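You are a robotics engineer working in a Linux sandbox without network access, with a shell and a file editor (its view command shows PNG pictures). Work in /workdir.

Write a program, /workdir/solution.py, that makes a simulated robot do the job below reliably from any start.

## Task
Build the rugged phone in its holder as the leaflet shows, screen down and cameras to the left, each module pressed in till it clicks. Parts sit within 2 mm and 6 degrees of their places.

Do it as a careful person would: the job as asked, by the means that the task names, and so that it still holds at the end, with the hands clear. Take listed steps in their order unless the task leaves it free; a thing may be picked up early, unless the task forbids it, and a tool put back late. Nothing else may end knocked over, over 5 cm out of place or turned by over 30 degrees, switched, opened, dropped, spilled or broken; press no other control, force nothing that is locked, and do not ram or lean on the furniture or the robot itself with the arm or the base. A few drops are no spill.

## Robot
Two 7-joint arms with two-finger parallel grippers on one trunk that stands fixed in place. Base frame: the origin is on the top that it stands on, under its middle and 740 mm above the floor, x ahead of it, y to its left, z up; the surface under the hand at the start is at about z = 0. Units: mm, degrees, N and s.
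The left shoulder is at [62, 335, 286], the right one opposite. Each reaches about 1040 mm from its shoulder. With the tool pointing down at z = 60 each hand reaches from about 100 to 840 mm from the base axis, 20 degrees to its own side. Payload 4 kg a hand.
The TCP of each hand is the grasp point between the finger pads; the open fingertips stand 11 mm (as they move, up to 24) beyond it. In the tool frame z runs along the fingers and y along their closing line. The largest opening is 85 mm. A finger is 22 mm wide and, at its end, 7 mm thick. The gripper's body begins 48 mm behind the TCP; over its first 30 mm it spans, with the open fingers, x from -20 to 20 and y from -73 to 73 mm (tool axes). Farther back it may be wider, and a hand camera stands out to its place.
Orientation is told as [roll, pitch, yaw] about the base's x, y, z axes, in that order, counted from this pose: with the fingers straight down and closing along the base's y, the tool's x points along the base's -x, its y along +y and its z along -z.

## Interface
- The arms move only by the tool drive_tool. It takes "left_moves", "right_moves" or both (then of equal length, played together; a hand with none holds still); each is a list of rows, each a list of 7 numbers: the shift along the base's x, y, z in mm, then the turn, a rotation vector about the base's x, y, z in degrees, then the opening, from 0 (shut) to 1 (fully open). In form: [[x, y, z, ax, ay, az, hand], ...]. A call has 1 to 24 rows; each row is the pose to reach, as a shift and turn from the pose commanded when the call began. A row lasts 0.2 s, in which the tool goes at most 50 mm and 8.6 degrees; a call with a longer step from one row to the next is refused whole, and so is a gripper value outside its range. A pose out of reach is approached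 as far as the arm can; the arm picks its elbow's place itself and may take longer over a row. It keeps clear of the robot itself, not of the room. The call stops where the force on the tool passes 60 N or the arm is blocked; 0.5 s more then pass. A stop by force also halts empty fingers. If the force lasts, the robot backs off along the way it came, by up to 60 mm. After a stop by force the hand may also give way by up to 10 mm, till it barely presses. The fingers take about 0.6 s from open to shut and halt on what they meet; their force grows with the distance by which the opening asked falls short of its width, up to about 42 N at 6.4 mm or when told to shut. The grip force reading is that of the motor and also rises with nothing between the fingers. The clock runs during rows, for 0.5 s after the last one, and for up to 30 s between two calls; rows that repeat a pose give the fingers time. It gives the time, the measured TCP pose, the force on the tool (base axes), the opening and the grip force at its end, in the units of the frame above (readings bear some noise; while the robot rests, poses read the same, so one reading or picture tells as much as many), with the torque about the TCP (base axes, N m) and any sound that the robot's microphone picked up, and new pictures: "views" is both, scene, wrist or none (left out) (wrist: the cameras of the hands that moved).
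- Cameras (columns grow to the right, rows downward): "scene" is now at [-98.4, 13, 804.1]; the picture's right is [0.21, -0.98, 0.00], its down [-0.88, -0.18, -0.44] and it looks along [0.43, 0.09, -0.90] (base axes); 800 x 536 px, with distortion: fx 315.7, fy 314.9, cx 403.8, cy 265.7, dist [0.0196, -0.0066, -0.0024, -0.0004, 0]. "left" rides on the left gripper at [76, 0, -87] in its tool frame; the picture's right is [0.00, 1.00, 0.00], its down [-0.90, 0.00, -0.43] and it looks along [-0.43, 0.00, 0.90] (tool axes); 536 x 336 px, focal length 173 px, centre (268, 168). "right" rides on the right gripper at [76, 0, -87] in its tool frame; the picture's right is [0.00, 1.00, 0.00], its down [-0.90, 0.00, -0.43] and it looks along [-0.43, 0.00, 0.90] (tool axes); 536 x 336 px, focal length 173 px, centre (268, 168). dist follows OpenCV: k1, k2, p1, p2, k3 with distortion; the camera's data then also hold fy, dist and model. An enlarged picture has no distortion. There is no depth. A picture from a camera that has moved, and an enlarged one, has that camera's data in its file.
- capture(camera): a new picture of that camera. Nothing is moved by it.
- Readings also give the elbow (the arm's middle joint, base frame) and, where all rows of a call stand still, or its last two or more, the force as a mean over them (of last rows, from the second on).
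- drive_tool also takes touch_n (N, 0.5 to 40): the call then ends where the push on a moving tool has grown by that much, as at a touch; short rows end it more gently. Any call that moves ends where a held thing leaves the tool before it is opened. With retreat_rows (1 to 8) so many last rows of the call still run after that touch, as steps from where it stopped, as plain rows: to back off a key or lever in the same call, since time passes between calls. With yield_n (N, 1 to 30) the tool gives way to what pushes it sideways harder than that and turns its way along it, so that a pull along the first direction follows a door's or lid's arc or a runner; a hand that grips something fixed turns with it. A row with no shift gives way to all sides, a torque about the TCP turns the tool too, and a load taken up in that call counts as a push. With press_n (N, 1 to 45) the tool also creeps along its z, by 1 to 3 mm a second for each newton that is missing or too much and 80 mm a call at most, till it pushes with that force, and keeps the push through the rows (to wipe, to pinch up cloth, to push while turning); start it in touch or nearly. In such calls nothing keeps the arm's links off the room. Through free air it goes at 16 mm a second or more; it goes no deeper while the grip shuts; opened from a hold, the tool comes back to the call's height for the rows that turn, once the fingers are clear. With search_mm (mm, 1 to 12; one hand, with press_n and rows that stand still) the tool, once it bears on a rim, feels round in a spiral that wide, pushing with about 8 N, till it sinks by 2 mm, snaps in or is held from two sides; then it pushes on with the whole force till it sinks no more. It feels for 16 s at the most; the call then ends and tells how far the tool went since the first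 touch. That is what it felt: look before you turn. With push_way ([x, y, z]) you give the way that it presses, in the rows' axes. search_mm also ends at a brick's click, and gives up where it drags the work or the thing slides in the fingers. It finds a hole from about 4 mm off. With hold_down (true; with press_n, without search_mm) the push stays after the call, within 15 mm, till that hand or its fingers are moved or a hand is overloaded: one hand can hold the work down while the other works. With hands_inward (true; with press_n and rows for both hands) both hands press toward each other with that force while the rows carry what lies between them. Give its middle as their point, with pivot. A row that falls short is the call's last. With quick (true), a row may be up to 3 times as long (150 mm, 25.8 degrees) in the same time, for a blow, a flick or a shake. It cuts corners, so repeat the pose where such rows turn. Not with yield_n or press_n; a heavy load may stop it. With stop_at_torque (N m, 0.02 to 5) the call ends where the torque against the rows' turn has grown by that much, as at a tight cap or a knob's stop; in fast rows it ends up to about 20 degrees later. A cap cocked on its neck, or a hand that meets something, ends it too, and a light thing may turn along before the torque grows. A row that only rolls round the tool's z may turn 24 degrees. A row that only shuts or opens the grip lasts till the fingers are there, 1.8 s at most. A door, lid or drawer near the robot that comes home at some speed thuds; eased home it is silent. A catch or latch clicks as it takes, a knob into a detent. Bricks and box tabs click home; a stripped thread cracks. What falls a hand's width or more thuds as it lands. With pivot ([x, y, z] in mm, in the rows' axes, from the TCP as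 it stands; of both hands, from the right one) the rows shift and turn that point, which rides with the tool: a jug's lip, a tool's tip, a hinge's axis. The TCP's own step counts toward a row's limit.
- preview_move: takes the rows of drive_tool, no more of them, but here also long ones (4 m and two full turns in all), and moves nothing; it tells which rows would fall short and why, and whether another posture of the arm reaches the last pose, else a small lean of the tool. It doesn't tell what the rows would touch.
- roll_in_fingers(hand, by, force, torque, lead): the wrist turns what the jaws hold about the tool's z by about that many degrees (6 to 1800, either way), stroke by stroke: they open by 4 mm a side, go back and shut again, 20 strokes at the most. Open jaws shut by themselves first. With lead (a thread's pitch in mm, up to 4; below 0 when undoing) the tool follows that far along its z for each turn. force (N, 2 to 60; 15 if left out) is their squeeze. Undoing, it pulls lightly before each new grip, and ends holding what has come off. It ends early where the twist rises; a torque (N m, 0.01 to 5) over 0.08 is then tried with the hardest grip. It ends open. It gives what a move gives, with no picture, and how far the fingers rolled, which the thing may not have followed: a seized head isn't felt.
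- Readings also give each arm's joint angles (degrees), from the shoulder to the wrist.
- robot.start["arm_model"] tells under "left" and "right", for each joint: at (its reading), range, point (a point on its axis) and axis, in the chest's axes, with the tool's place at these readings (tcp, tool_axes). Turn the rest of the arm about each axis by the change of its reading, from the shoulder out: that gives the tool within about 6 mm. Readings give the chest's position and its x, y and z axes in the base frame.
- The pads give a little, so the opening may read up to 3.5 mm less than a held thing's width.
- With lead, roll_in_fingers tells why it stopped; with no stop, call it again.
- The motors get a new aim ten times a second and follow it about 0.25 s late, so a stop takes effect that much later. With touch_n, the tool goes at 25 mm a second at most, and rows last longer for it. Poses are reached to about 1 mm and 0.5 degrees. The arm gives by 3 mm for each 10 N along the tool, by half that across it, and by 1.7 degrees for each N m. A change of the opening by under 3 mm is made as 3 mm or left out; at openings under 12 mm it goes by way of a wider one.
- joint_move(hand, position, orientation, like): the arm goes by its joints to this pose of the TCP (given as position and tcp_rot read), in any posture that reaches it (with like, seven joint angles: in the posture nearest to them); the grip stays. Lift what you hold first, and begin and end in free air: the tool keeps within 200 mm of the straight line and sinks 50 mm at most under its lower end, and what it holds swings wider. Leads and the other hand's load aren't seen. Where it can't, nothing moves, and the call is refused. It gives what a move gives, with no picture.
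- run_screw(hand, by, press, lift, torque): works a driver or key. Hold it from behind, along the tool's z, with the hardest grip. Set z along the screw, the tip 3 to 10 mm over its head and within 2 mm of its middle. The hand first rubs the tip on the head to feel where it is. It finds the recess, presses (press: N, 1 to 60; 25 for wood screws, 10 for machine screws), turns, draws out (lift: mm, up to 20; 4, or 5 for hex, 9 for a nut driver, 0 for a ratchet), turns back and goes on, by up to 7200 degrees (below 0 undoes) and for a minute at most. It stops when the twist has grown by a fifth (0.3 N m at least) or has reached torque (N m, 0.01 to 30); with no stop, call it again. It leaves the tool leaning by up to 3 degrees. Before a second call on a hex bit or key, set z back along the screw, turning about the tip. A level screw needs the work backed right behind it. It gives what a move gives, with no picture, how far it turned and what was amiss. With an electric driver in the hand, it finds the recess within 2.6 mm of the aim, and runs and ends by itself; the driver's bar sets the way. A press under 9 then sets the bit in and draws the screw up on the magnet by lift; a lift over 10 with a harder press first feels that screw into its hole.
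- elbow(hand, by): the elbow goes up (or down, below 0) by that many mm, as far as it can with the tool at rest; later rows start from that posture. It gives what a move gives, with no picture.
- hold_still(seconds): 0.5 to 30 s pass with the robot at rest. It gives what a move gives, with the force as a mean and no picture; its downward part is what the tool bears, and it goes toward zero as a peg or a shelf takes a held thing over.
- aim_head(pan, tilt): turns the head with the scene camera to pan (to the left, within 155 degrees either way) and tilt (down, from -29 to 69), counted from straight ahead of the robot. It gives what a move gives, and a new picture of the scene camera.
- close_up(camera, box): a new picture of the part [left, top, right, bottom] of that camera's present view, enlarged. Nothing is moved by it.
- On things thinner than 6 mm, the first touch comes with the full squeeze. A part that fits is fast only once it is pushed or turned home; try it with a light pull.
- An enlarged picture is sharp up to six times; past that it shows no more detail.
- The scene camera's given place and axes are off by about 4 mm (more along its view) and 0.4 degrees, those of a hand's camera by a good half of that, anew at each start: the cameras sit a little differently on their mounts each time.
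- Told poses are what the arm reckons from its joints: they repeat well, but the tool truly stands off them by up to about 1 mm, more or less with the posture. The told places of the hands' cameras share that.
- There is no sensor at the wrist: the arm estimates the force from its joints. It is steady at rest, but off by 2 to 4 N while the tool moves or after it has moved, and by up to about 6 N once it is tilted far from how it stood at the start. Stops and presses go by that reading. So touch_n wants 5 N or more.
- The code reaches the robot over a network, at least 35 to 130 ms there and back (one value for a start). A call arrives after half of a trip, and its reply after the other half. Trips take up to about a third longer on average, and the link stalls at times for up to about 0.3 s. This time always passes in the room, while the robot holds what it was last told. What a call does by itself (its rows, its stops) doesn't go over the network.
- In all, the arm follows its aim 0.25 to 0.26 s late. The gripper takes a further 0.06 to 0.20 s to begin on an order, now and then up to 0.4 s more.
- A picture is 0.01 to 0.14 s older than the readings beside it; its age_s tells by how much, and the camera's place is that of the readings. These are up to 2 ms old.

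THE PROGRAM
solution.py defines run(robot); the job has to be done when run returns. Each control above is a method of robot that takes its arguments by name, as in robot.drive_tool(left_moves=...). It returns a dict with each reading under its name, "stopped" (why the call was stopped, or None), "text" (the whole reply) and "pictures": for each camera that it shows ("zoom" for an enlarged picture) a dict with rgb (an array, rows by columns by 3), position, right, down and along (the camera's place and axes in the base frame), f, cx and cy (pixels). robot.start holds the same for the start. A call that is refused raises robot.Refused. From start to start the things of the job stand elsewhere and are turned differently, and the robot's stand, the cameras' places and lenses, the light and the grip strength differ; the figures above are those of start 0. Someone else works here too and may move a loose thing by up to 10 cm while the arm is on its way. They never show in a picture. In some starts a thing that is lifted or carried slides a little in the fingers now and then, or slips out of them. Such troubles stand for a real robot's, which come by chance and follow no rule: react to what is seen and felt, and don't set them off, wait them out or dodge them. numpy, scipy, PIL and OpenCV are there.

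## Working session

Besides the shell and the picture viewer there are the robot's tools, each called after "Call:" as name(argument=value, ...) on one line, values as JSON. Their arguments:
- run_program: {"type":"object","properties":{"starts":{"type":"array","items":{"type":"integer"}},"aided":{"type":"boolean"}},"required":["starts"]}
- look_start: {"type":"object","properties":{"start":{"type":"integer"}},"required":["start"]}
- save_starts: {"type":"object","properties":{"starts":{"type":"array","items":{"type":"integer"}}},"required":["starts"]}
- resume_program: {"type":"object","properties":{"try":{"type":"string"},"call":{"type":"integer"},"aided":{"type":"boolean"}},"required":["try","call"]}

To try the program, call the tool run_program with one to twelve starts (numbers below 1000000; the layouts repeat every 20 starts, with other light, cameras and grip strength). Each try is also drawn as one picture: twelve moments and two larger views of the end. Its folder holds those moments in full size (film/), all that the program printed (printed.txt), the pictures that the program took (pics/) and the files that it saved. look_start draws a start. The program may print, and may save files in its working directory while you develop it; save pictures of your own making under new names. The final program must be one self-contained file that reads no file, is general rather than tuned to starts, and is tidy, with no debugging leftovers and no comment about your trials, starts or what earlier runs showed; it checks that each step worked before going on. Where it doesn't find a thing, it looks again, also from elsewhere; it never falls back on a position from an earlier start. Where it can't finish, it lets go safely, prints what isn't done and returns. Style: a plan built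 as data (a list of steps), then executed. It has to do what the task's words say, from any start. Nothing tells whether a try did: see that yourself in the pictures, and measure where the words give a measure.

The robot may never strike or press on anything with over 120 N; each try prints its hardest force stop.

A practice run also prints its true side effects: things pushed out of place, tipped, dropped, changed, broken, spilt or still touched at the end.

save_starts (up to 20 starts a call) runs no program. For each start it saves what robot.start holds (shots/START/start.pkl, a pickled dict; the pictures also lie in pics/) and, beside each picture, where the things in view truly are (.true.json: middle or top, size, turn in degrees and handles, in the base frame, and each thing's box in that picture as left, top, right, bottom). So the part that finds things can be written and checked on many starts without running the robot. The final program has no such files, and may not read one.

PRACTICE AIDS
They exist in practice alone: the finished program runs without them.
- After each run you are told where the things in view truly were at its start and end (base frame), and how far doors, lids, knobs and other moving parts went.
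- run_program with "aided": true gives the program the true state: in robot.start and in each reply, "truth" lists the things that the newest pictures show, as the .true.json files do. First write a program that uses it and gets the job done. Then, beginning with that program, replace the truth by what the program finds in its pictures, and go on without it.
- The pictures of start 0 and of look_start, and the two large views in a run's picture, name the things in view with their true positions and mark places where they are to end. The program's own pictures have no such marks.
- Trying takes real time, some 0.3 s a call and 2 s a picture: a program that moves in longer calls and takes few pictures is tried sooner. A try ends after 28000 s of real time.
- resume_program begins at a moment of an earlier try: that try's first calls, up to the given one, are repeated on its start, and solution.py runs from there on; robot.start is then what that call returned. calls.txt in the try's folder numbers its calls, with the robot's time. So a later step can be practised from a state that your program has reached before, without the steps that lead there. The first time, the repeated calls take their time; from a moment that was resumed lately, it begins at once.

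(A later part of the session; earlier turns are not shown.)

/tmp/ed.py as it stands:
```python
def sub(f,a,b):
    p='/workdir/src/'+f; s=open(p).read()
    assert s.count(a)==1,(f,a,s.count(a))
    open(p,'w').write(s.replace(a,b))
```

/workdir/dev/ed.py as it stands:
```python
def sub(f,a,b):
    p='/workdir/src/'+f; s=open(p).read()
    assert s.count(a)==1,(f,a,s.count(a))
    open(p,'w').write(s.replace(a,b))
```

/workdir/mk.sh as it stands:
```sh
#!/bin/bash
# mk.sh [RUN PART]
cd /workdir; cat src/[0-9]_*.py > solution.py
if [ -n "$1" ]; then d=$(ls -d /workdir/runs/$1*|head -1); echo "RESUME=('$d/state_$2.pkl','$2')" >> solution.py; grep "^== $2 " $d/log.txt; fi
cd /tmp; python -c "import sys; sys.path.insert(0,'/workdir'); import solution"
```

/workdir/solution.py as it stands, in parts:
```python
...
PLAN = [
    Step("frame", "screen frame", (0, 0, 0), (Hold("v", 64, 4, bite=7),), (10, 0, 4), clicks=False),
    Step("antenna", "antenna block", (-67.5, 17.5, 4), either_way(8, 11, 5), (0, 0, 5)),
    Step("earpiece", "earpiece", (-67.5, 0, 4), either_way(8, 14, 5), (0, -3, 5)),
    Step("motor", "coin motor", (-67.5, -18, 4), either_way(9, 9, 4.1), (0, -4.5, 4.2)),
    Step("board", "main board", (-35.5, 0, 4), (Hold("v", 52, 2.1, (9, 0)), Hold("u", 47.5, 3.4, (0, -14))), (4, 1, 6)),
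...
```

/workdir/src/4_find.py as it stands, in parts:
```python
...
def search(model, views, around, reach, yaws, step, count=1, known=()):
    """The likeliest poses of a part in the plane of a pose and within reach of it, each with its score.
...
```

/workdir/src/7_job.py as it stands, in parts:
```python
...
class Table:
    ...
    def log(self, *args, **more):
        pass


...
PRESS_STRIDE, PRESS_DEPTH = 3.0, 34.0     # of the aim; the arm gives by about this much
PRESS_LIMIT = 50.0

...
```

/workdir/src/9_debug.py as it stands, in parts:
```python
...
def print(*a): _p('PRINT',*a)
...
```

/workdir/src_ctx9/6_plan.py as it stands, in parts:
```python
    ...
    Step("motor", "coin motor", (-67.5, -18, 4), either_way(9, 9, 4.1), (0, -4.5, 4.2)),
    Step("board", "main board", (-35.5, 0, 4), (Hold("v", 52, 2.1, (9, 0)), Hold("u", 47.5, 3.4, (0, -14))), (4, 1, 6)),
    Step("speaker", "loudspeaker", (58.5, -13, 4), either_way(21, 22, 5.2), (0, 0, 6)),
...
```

```bash
cd /workdir && python - <<'E'
import glob,re
rows=[]
for d in sorted(glob.glob('runs/04[68]*')+glob.glob('runs/05[15]*')):
    L=open(d+'/log.txt').read().split('\n')
    for i,l in enumerate(L):
        if l.startswith('charge press'):
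            m=re.search(r':(\d+)snap',l); s=L[i-1]
            rows.append((int(m.group(1)) if m else 99,s[s.index('['):],l[13:120],d[5:]))
for r in sorted(rows): print(*r)
E
```

```text
12 [0.36 -0.37 1.00 | 0.4 -0.0 0.5]  [0.9 0.4] 0.2:6 0.9:12snap 1.0:19  048_start77
13 [0.09 -0.17 1.00 | 0.1 0.2 -0.7]  [0.1 0.4] 0.3:7 1.2:13snap 1.3:20  048_start78
16 [-0.25 -0.20 1.00 | 0.1 0.5 0.1]  [-0.2 0.6] -0.1:5 0.3:11 1.0:16snap 1.1:23  051_start95
16 [-0.25 -0.25 1.00 | 0.2 0.4 0.3]  [0.2 0.5] 0.2:7 0.6:12 0.9:16snap 1.0:23  046_start64
17 [-0.52 0.35 1.00 | 0.1 1.3 -0.2]  [0.8 0.2] 0.5:6 0.9:11 1.8:17snap 1.9:23  055_start106
17 [0.06 0.18 1.00 | 0.5 -0.5 -1.0]  [-0.0 0.5] 0.1:3 0.3:8 1.0:17snap 1.1:24  046_start74
18 [-0.17 -0.29 1.00 | 0.3 0.0 -0.2]  [0.4 0.4] -0.3:9 -0.1:12 0.4:18snap 0.5:22  051_start88
18 [-0.34 0.14 1.00 | 0.6 -0.3 0.3]  [0.3 -0.2] -0.2:8 0.3:13 1.0:18snap 1.1:25  048_start86
19 [-0.57 0.29 1.00 | 0.5 0.2 -0.2]  [0.2 -0.2] 0.2:5 0.6:10 0.9:14 1.3:19snap 1.5:24  055_start108
19 [0.57 -0.13 1.00 | 0.4 -0.7 0.4]  [0.1 0.7] 0.2:6 0.5:12 1.2:19snap 1.4:26  048_start83
20 [-0.15 -0.20 1.00 | 0.4 0.3 1.8]  [0.5 0.4] -0.5:6 0.3:10 0.5:15 0.9:20snap 0.9:27  051_start90
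20 [-0.31 0.08 1.00 | 0.6 -0.6 -0.6]  [0.4 0.2] 0.1:8 0.4:14 1.0:20snap 1.1:27  046_start67
20 [-0.31 0.37 1.00 | 0.6 -0.7 -0.2]  [0.4 0.3] 0.1:5 0.5:11 0.9:14 1.5:20snap 1.6:24  046_start68
21 [-0.02 -0.47 1.00 | 0.4 -0.1 1.4]  [0.8 0.0] 0.1:6 0.5:10 0.7:16 1.0:21snap 1.2:27  055_start104
21 [-0.10 -0.53 1.00 | 0.4 -0.3 2.3]  [0.8 0.2] 0.1:6 0.6:10 0.7:15 1.1:21snap 1.4:27  051_start99
21 [-0.15 -0.18 1.00 | 0.7 -0.4 0.4]  [0.2 0.3] 0.1:9 0.6:14 1.2:21snap 1.3:28  046_start72
21 [0.47 0.20 1.00 | 0.5 -0.2 -0.6]  [0.4 0.2] 0.3:8 0.7:14 1.3:21snap 1.4:29  051_start94
22 [-0.05 -0.31 1.00 | -1.6 1.6 1.0]  [0.1 -0.1] 0.0:6 0.8:11 1.0:17 1.2:22snap 1.3:29  048_start76
22 [-0.50 -0.38 1.00 | -1.2 1.2 0.2]  [0.6 0.1] 0.6:6 1.1:11 1.2:17 1.6:22snap 1.6:27  051_start96
23 [-0.49 0.17 1.00 | 1.0 -2.2 -3.3]  [0.4 0.6] -0.3:7 0.0:13 0.2:18 0.8:23snap 0.9:28  046_start65
24 [-0.19 0.05 1.00 | 0.2 0.4 -0.6]  [0.4 -0.4] 0.1:7 0.3:13 0.6:18 1.2:24snap 1.2:32  046_start71
24 [-0.23 0.01 1.00 | 0.7 -0.4 0.5]  [0.8 -0.4] 0.2:6 0.9:12 1.1:18 1.8:24snap 2.0:30  048_start80
24 [-0.30 0.11 1.00 | 0.7 0.5 1.4]  [0.6 0.6] 0.1:5 0.5:10 0.8:13 0.9:19 1.3:24snap 1.2:29  048_start85
24 [-0.32 0.07 1.00 | 0.2 -0.5 0.1]  [0.8 0.6] -0.2:6 0.3:10 0.9:14 1.1:20 1.9:24snap 2.0:30  055_start110
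24 [-0.39 -0.14 1.00 | 1.4 2.8 1.0]  [0.7 -0.4] 0.2:9 0.6:14 0.7:19 1.3:24snap 1.4:32  055_start111
25 [-0.22 -0.13 1.00 | 0.5 0.0 -0.5]  [0.5 0.9] -0.5:5 -0.3:9 0.0:15 0.2:21 1.0:25snap 1.1:30  046_start70
25 [-0.41 -0.00 1.00 | 0.4 -0.3 -0.1]  [0.5 0.8] 0.1:6 0.4:12 0.6:20 1.3:25snap 1.4:32  051_start98
26 [-0.18 -0.09 1.00 | 0.4 -0.1 0.9]  [0.3 0.3] -0.3:7 0.0:14 0.2:21 1.0:26snap 1.0:33  055_start101
26 [-0.45 -0.05 1.00 | 0.4 0.4 -0.2]  [0.6 0.9] -0.3:5 0.1:10 0.2:16 0.1:22 1.0:26snap 1.1:32  048_start79
26 [0.33 -0.10 1.00 | 0.1 -0.1 0.3]  [0.2 0.4] -0.2:5 0.2:10 0.3:14 0.5:20 1.1:26snap 1.1:31  051_start93
26 [0.57 -0.83 1.00 | 0.4 -0.3 -1.6]  [0.4 0.3] 0.0:7 0.2:14 0.5:21 1.1:26snap 1.2:33  048_start87
27 [-0.08 0.07 1.00 | -1.5 0.1 -0.0]  [0.9 -0.1] -0.2:8 0.3:15 0.7:20 1.3:27snap 1.5:33  051_start89
28 [-0.17 -0.07 1.00 | 1.1 0.9 0.0]  [-0.0 0.5] -0.1:9 0.3:16 0.5:22 0.8:28snap 1.4:36  055_start103
28 [-0.37 0.13 1.00 | 0.4 -0.0 -0.0]  [0.5 0.3] -0.1:8 0.3:13 0.4:19 0.6:23 1.5:28snap 1.6:34  048_start84
29 [0.17 -0.42 1.00 | -0.0 0.6 0.8]  [0.7 -0.8] 0.2:4 0.4:10 0.6:17 0.7:24 0.9:29snap 1.0:35  055_start102
30 [-0.29 0.33 1.00 | 0.8 2.8 0.5]  [0.7 0.1] 0.2:6 0.4:10 0.6:17 0.9:24 1.6:30snap 1.7:36  048_start82
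30 [-0.65 -0.49 1.00 | 0.6 1.8 1.2]  [0.6 -0.1] -0.2:4 0.3:9 0.6:13 0.7:18 0.8:24 1.2:30snap 1.3:36  055_start105
31 [-0.19 -0.18 1.00 | 0.6 0.0 0.8]  [0.6 0.6] 0.1:6 0.9:12 1.0:18 1.1:25 1.2:31snap 1.2:37  051_start97
32 [-0.31 0.12 1.00 | 0.4 0.1 1.8]  [0.2 -0.4] 0.1:8 0.6:13 0.7:18 0.8:25 1.4:32snap 1.4:37  051_start91
33 [-0.33 0.33 1.00 | 0.2 0.5 0.1]  [0.4 0.4] 0.5:9 0.8:13 1.0:21 1.4:27 2.2:33snap 2.3:40  055_start107
34 [-0.16 -0.38 1.00 | 0.2 0.5 0.6]  [0.2 0.4] -0.2:9 0.3:15 0.7:18 0.9:27 1.2:34snap 1.3:42  048_start81
38 [0.28 -0.20 1.00 | 0.3 0.3 1.4]  [0.5 -0.3] 0.1:7 0.5:14 0.6:18 1.2:25 1.4:31 1.6:38snap 1.6:43  055_start100
40 [-0.34 -0.19 1.00 | 0.4 0.8 1.6]  [0.3 -0.0] 0.1:9 0.9:15 1.1:20 1.3:27 1.4:35 2.1:40snap 2.2:46  051_start92
41 [-0.10 -0.50 1.00 | -0.3 -0.0 1.3]  [-0.6 0.2] -0.2:7 0.2:12 0.8:17 0.9:23 1.0:30 1.1:36 1.3:41snap 1.3:47  046_start75
49 [-0.53 -0.34 1.00 | 0.4 -0.3 2.2]  [0.1 -0.6] -0.3:8 0.2:14 0.4:21 0.5:26 0.5:33 0.6:39 0.7:46 0.9:49snap 1.0:51  046_start66
49 [0.24 0.10 1.00 | -0.2 0.4 -0.9]  [0.8 -0.5] -0.3:7 0.2:14 0.4:19 0.7:27 0.8:34 0.8:42 1.6:49snap 1.6:52  055_start109
99 [0.03 -0.19 1.00 | -0.1 -2.2 -2.8]  [0.4 0.5] -0.2:5 -0.1:11 0.0:17 0.1:22 0.2:28 0.3:32 0.4:37 0.5:43 0.6:45 0.6:47 0.7:50  051_start93
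```

```bash
cd /workdir && ./mk.sh 055_start109 charge && cat >> solution.py <<'E'
ONLY='charge'
PLAN[6]=replace(PLAN[6],press=(-6.5,-1,3.4))
E
```

```text
== charge call 286 real 686
```

Call:
resume_program(try="055_start109", call=286)

```text
start 109: the program ran to its end; ended at 505 s after 47 calls; force stops 0; side effects: none; picture: runs/056_start109/film.png
truly, at the start (base frame, mm): screen frame middle [138.0, -111.0, 16.0], turned -17.0 degrees; earpiece middle [82.0, 192.0, 16.0], turned -50.0 degrees; main board middle [382.0, -242.0, 16.0], turned -83.0 degrees; charge board middle [124.0, 237.0, 16.0], turned -38.0 degrees; loudspeaker middle [156.0, 41.0, 16.0], turned -41.0 degrees; copper shield middle [201.0, 167.0, 15.0], turned -44.0 degrees; card module middle [117.0, 76.0, 15.0], turned -37.0 degrees; large camera middle [121.0, 156.0, 17.0], turned -44.0 degrees; medium camera middle [40.0, 146.0, 16.0], turned -50.0 degrees; phone cell middle [298.0, -250.0, 17.0], turned -85.0 degrees; charging coil middle [302.0, -326.0, 14.0], turned -82.0 degrees; red power link middle [163.0, 117.0, 17.0], turned -43.0 degrees; orange bridge ribbon middle [385.0, -346.0, 17.0], turned -86.0 degrees; green back cover middle [350.0, 35.0, 7.0], turned -55.0 degrees; camera window middle [322.0, -387.0, 15.0], turned -80.0 degrees; orange finger grip middle [436.0, -341.0, 15.0], turned -83.0 degrees
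truly, at the end (base frame, mm): screen frame middle [278.0, -33.0, 23.0], turned -45.0 degrees; main board middle [253.0, -8.0, 27.0], turned -45.0 degrees; charge board middle [329.0, -65.0, 27.0], turned -45.0 degrees; loudspeaker middle [310.0, -84.0, 27.0], turned -45.0 degrees; copper shield middle [201.0, 167.0, 15.0], turned -44.0 degrees; card module middle [117.0, 76.0, 15.0], turned -37.0 degrees; large camera middle [121.0, 156.0, 17.0], turned -44.0 degrees; medium camera middle [40.0, 146.0, 16.0], turned -50.0 degrees; phone cell middle [298.0, -250.0, 17.0], turned -85.0 degrees; charging coil middle [302.0, -326.0, 14.0], turned -82.0 degrees; red power link middle [163.0, 117.0, 17.0], turned -43.0 degrees; orange bridge ribbon middle [385.0, -346.0, 17.0], turned -86.0 degrees; green back cover middle [350.0, 35.0, 7.0], turned -55.0 degrees; camera window middle [322.0, -387.0, 15.0], turned -80.0 degrees; orange finger grip middle [436.0, -341.0, 15.0], turned -83.0 degrees
```

```bash
cd /workdir && grep "seated\|press" runs/056*/log.txt; sed -i 's/press=(-6.5,-1,3.4)/press=(3,0,5.5)/' solution.py
```

```text
487 charge seated r (328.1 -65.6 25.00 y-45.7 t0.4) s=0.79 [0.40 0.17 1.00 | -0.1 0.4 -0.5] 
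charge press [0.5 -0.3] -0.2:8 0.1:14 0.3:22 0.6:26 1.3:33snap 1.3:41 
```

Call:
resume_program(try="055_start109", call=286)

```text
start 109: the program ran to its end; ended at 506 s after 47 calls; force stops 0; side effects: none; picture: runs/057_start109/film.png
truly, at the start (base frame, mm): screen frame middle [138.0, -111.0, 16.0], turned -17.0 degrees; earpiece middle [82.0, 192.0, 16.0], turned -50.0 degrees; main board middle [382.0, -242.0, 16.0], turned -83.0 degrees; charge board middle [124.0, 237.0, 16.0], turned -38.0 degrees; loudspeaker middle [156.0, 41.0, 16.0], turned -41.0 degrees; copper shield middle [201.0, 167.0, 15.0], turned -44.0 degrees; card module middle [117.0, 76.0, 15.0], turned -37.0 degrees; large camera middle [121.0, 156.0, 17.0], turned -44.0 degrees; medium camera middle [40.0, 146.0, 16.0], turned -50.0 degrees; phone cell middle [298.0, -250.0, 17.0], turned -85.0 degrees; charging coil middle [302.0, -326.0, 14.0], turned -82.0 degrees; red power link middle [163.0, 117.0, 17.0], turned -43.0 degrees; orange bridge ribbon middle [385.0, -346.0, 17.0], turned -86.0 degrees; green back cover middle [350.0, 35.0, 7.0], turned -55.0 degrees; camera window middle [322.0, -387.0, 15.0], turned -80.0 degrees; orange finger grip middle [436.0, -341.0, 15.0], turned -83.0 degrees
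truly, at the end (base frame, mm): screen frame middle [278.0, -33.0, 23.0], turned -45.0 degrees; vibration coin motor middle [218.0, 2.0, 26.0], turned -53.0 degrees; earpiece middle [231.0, 15.0, 27.0], turned -46.0 degrees; antenna block middle [243.0, 27.0, 27.0], turned -45.0 degrees; main board middle [253.0, -8.0, 27.0], turned -45.0 degrees; charge board middle [329.0, -65.0, 27.0], turned -46.0 degrees; loudspeaker middle [310.0, -84.0, 27.0], turned -45.0 degrees; copper shield middle [201.0, 167.0, 15.0], turned -44.0 degrees; card module middle [117.0, 76.0, 15.0], turned -37.0 degrees; large camera middle [121.0, 156.0, 17.0], turned -44.0 degrees; medium camera middle [40.0, 146.0, 16.0], turned -50.0 degrees; small camera middle [239.0, 132.0, 16.0], turned -42.0 degrees; phone cell middle [298.0, -250.0, 17.0], turned -85.0 degrees; charging coil middle [302.0, -326.0, 14.0], turned -82.0 degrees; red power link middle [163.0, 117.0, 17.0], turned -43.0 degrees; orange bridge ribbon middle [385.0, -346.0, 17.0], turned -86.0 degrees
```

```bash
cd /workdir && grep "seated\|press" runs/057*/log.txt; for d in runs/039* runs/04[0-5]*; do echo "$(basename $d) $(grep -h 'PLAN\[6\]\|Step("charge"' $d/solution.py | tail -1 | cut -c1-150)"; grep "charge press" $d/log.txt; done
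```

```text
489 charge seated r (328.0 -65.1 25.00 y-45.4 t0.5) s=0.70 [0.25 0.42 1.00 | -0.5 0.1 -0.2] 
charge press [0.2 0.2] -0.9:10 -0.6:16 -0.5:22 0.5:27snap 0.6:34 
039_start58     Step("charge", "charge board", (58.5, 13, 4), either_way(21, 22, 2.1), (3, 0, 5.5)),
040_start59     Step("charge", "charge board", (58.5, 13, 4), either_way(21, 22, 2.1), (3, 0, 5.5)),
charge press [0.9 0.8] -1.0:7 -0.9:12 -0.7:17 -0.6:23 W-0.6:23 -0.5:28 -0.5:34 W-0.5:34 -0.3:38 -0.3:43 -0.2:49 
041_start59     Step("charge", "charge board", (58.5, 13, 4), either_way(21, 22, 2.1), (3, 0, 5.5)),
charge press [0.6 1.4] -0.8:7 -0.6:11 -0.4:17 -0.2:21 0.0:26 0.2:32 0.6:38 
charge press [0.5 1.2] 1.7:42snap 
042_start59     Step("charge", "charge board", (58.5, 13, 4), either_way(21, 22, 2.1), (3, 0, 5.5)),
charge press [0.6 1.3] -0.1:4 0.1:9 0.8:14 0.9:18 1.0:24 
charge press [0.8 2.0] 1.2:30snap 
043_start52     Step("charge", "charge board", (58.5, 13, 4), either_way(21, 22, 2.1), (-8, -1, 3.4)),
044_start63     Step("charge", "charge board", (58.5, 13, 4), either_way(21, 22, 2.1), (-8, -1, 3.4)),
charge press [0.1 0.5] -0.3:10 0.4:15 0.6:22 0.7:30 1.2:38snap 1.3:46 
045_start59     Step("charge", "charge board", (58.5, 13, 4), either_way(21, 22, 2.1), (-8, -1, 3.4)),
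```

```bash
cd /workdir && sed -i 's/press=(3,0,5.5)/press=(0,-1,5.5)/' solution.py
```

```text
(no output)
```

Call:
resume_program(try="055_start109", call=286)

```text
start 109: the program ran to its end; ended at 508 s after 48 calls; force stops 0; side effects: none; picture: runs/058_start109/film.png
truly, at the start (base frame, mm): screen frame middle [138.0, -111.0, 16.0], turned -17.0 degrees; earpiece middle [82.0, 192.0, 16.0], turned -50.0 degrees; main board middle [382.0, -242.0, 16.0], turned -83.0 degrees; charge board middle [124.0, 237.0, 16.0], turned -38.0 degrees; loudspeaker middle [156.0, 41.0, 16.0], turned -41.0 degrees; copper shield middle [201.0, 167.0, 15.0], turned -44.0 degrees; card module middle [117.0, 76.0, 15.0], turned -37.0 degrees; large camera middle [121.0, 156.0, 17.0], turned -44.0 degrees; medium camera middle [40.0, 146.0, 16.0], turned -50.0 degrees; phone cell middle [298.0, -250.0, 17.0], turned -85.0 degrees; charging coil middle [302.0, -326.0, 14.0], turned -82.0 degrees; red power link middle [163.0, 117.0, 17.0], turned -43.0 degrees; orange bridge ribbon middle [385.0, -346.0, 17.0], turned -86.0 degrees; green back cover middle [350.0, 35.0, 7.0], turned -55.0 degrees; camera window middle [322.0, -387.0, 15.0], turned -80.0 degrees; orange finger grip middle [436.0, -341.0, 15.0], turned -83.0 degrees
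truly, at the end (base frame, mm): screen frame middle [278.0, -33.0, 23.0], turned -45.0 degrees; vibration coin motor middle [218.0, 2.0, 26.0], turned -53.0 degrees; earpiece middle [231.0, 15.0, 27.0], turned -46.0 degrees; antenna block middle [243.0, 27.0, 27.0], turned -45.0 degrees; main board middle [253.0, -8.0, 27.0], turned -45.0 degrees; charge board middle [329.0, -65.0, 27.0], turned -47.0 degrees; loudspeaker middle [310.0, -84.0, 27.0], turned -45.0 degrees; copper shield middle [201.0, 167.0, 15.0], turned -44.0 degrees; card module middle [117.0, 76.0, 15.0], turned -37.0 degrees; large camera middle [121.0, 156.0, 17.0], turned -44.0 degrees; medium camera middle [40.0, 146.0, 16.0], turned -50.0 degrees; small camera middle [239.0, 132.0, 16.0], turned -42.0 degrees; phone cell middle [298.0, -250.0, 17.0], turned -85.0 degrees; charging coil middle [302.0, -326.0, 14.0], turned -82.0 degrees; red power link middle [163.0, 117.0, 17.0], turned -43.0 degrees; orange bridge ribbon middle [385.0, -346.0, 17.0], turned -86.0 degrees
```

```bash
cd /workdir && grep "seated\|press" runs/058*/log.txt; ./mk.sh 046_start66 charge && cat >> solution.py <<'E'
ONLY='charge'
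PLAN[6]=replace(PLAN[6],press=(0,-1,5.5))
E
```

```text
491 charge seated r (328.4 -65.2 25.00 y-47.4 t0.4) s=0.74 [0.55 0.78 1.00 | 0.3 0.3 -2.2] 
charge press [0.4 -0.2] -0.8:9 -0.5:16 -0.2:20 0.8:27snap 0.9:33 
== charge call 266 real 906
```

Call:
resume_program(try="046_start66", call=266)

```text
start 66: the program ran to its end; ended at 518 s after 46 calls; force stops 0; side effects: none; picture: runs/059_start66/film.png
truly, at the start (base frame, mm): screen frame middle [209.0, -41.0, 16.0], turned -108.0 degrees; earpiece middle [245.0, 315.0, 16.0], turned -73.0 degrees; main board middle [363.0, -236.0, 16.0], turned -85.0 degrees; charge board middle [302.0, 340.0, 16.0], turned -61.0 degrees; loudspeaker middle [253.0, 147.0, 16.0], turned -64.0 degrees; copper shield middle [345.0, 246.0, 15.0], turned -68.0 degrees; card module middle [232.0, 194.0, 15.0], turned -60.0 degrees; large camera middle [267.0, 267.0, 17.0], turned -67.0 degrees; medium camera middle [189.0, 289.0, 16.0], turned -73.0 degrees; phone cell middle [279.0, -242.0, 17.0], turned -87.0 degrees; charging coil middle [280.0, -318.0, 14.0], turned -84.0 degrees; red power link middle [291.0, 215.0, 17.0], turned -66.0 degrees; orange bridge ribbon middle [362.0, -340.0, 17.0], turned -88.0 degrees; green back cover middle [462.0, 15.0, 7.0], turned -83.0 degrees; camera window middle [298.0, -379.0, 15.0], turned -82.0 degrees; fingerprint reader middle [310.0, 173.0, 15.0], turned -72.0 degrees
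truly, at the end (base frame, mm): screen frame middle [373.0, -20.0, 23.0], turned -90.0 degrees; earpiece middle [373.0, 48.0, 27.0], turned -90.0 degrees; main board middle [373.0, 16.0, 27.0], turned -90.0 degrees; charge board middle [386.0, -78.0, 27.0], turned -90.0 degrees; loudspeaker middle [360.0, -79.0, 27.0], turned -90.0 degrees; copper shield middle [345.0, 246.0, 15.0], turned -68.0 degrees; card module middle [232.0, 194.0, 15.0], turned -60.0 degrees; large camera middle [267.0, 267.0, 17.0], turned -67.0 degrees; medium camera middle [189.0, 289.0, 16.0], turned -73.0 degrees; phone cell middle [279.0, -242.0, 17.0], turned -87.0 degrees; charging coil middle [280.0, -318.0, 14.0], turned -84.0 degrees; red power link middle [291.0, 215.0, 17.0], turned -66.0 degrees; orange bridge ribbon middle [362.0, -340.0, 17.0], turned -88.0 degrees; green back cover middle [462.0, 15.0, 7.0], turned -83.0 degrees; camera window middle [298.0, -379.0, 15.0], turned -82.0 degrees; fingerprint reader middle [310.0, 173.0, 15.0], turned -72.0 degrees
```

```bash
cd /workdir && grep "seated\|press\|PRINT" runs/059*/log.txt; ./mk.sh 038_start59 charge && cat >> solution.py <<'E'
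ONLY='charge'
PLAN[6]=replace(PLAN[6],press=(0,-1,5.5))
E
cat runs/045*/log.txt | cut -c1-200 | tail -5; cat runs/045*/printed.txt | tail -3
```

```text
503 charge seated r (386.5 -78.9 25.00 y-89.1 t0.4) s=0.88 [-0.07 0.06 1.00 | 0.3 -0.3 0.6] 
charge press [0.9 -0.5] -1.5:10 -1.2:17 -0.7:24 0.0:29snap 0.1:36 
PRINT Stopped at the card module: enough. Not fitted: card module, copper shield, small camera, medium camera, large camera, cell, bridge ribbon, power link, charging coil, back cover, finger grip, fingerprint reader, camera window
== charge call 271 real 614
1460 window second l (369.5 30.4 37.01 y-88.2 t1.7) s=0.93 0 
1468 window seated l (369.8 30.6 37.00 y-88.3 t1.5) s=0.94 [0.55 -3.11 1.00 | -1.5 0.1 1.1] 
1477 window seated l (372.7 31.2 37.00 y-89.5 t0.6) s=0.97 [-0.06 -0.19 1.00 | -0.6 -0.1 -0.1] 
window press [0.4 0.7] -0.7:10 -0.5:16 -0.4:21 -0.1:27 0.9:32snap 1.0:38 
END real 744
```

Call:
resume_program(try="038_start59", call=271)

```text
start 59: the program ran to its end; ended at 520 s after 56 calls; force stops 0; side effects: none; picture: runs/060_start59/film.png
truly, at the start (base frame, mm): screen frame middle [234.0, 30.0, 16.0], turned -84.0 degrees; earpiece middle [302.0, 348.0, 16.0], turned -91.0 degrees; antenna block middle [369.0, 303.0, 16.0], turned -91.0 degrees; main board middle [272.0, -240.0, 16.0], turned -60.0 degrees; charge board middle [363.0, 355.0, 16.0], turned -80.0 degrees; loudspeaker middle [256.0, 186.0, 16.0], turned -83.0 degrees; copper shield middle [374.0, 251.0, 15.0], turned -86.0 degrees; card module middle [251.0, 238.0, 15.0], turned -79.0 degrees; large camera middle [307.0, 296.0, 17.0], turned -85.0 degrees; medium camera middle [240.0, 342.0, 16.0], turned -91.0 degrees; small camera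 middle [380.0, 199.0, 16.0], turned -84.0 degrees; phone cell middle [199.0, -281.0, 17.0], turned -61.0 degrees; charging coil middle [233.0, -349.0, 14.0], turned -58.0 degrees; red power link middle [313.0, 239.0, 17.0], turned -84.0 degrees; orange bridge ribbon middle [316.0, -334.0, 17.0], turned -62.0 degrees; green back cover middle [485.0, -42.0, 7.0], turned -97.0 degrees
truly, at the end (base frame, mm): screen frame middle [373.0, -20.0, 23.0], turned -90.0 degrees; earpiece middle [373.0, 47.0, 27.0], turned -90.0 degrees; antenna block middle [391.0, 47.0, 27.0], turned -90.0 degrees; main board middle [373.0, 15.0, 27.0], turned -90.0 degrees; charge board middle [386.0, -79.0, 27.0], turned -90.0 degrees; loudspeaker middle [360.0, -79.0, 27.0], turned -90.0 degrees; copper shield middle [374.0, 251.0, 15.0], turned -86.0 degrees; card module middle [251.0, 238.0, 15.0], turned -79.0 degrees; large camera middle [307.0, 296.0, 17.0], turned -85.0 degrees; medium camera middle [240.0, 342.0, 16.0], turned -91.0 degrees; small camera middle [380.0, 199.0, 16.0], turned -84.0 degrees; phone cell middle [199.0, -281.0, 17.0], turned -61.0 degrees; charging coil middle [233.0, -349.0, 14.0], turned -58.0 degrees; red power link middle [313.0, 239.0, 17.0], turned -84.0 degrees; orange bridge ribbon middle [316.0, -334.0, 17.0], turned -62.0 degrees; green back cover middle [485.0, -42.0, 7.0], turned -97.0 degrees
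```

```bash
cd /workdir && grep "seated\|press\|PRINT" runs/060*/log.txt | cut -c1-200; tail -3 runs/060*/printed.txt
```

```text
496 charge seated l (386.4 -78.0 25.00 y-86.5 t1.7) s=0.84 [-0.36 -0.06 1.00 | 0.4 1.6 3.6] 
504 charge seated l (386.4 -78.6 25.00 y-89.9 t0.8) s=0.85 [0.18 -0.09 1.00 | 0.7 -0.4 0.1] 
charge press [0.5 0.2] -0.9:8 -0.7:14 -0.6:17 -0.4:23 -0.3:29 0.6:32snap 0.7:38 
PRINT Stopped at the card module: enough. Not fitted: card module, copper shield, small camera, medium camera, large camera, cell, bridge ribbon, power link, charging coil, back cover, finger grip, fi
```

```bash
cd /workdir/dev && python - <<'E'
from ed import sub
sub('6_plan.py','(-8, -1, 3.4)),','(0, -1, 5.5)),')
sub('6_plan.py','(0, -14))), (4, 1, 6)),','(0, -14))), (1, 0, 6)),')
sub('7_job.py','PRESS_LIMIT = 50.0','PRESS_LIMIT = 53.0')
E
cd .. && ./mk.sh; df -h /workdir | tail -1; du -sh runs
```

```text
/dev/vda        252G   13G   69G  16% /
11G	runs
```

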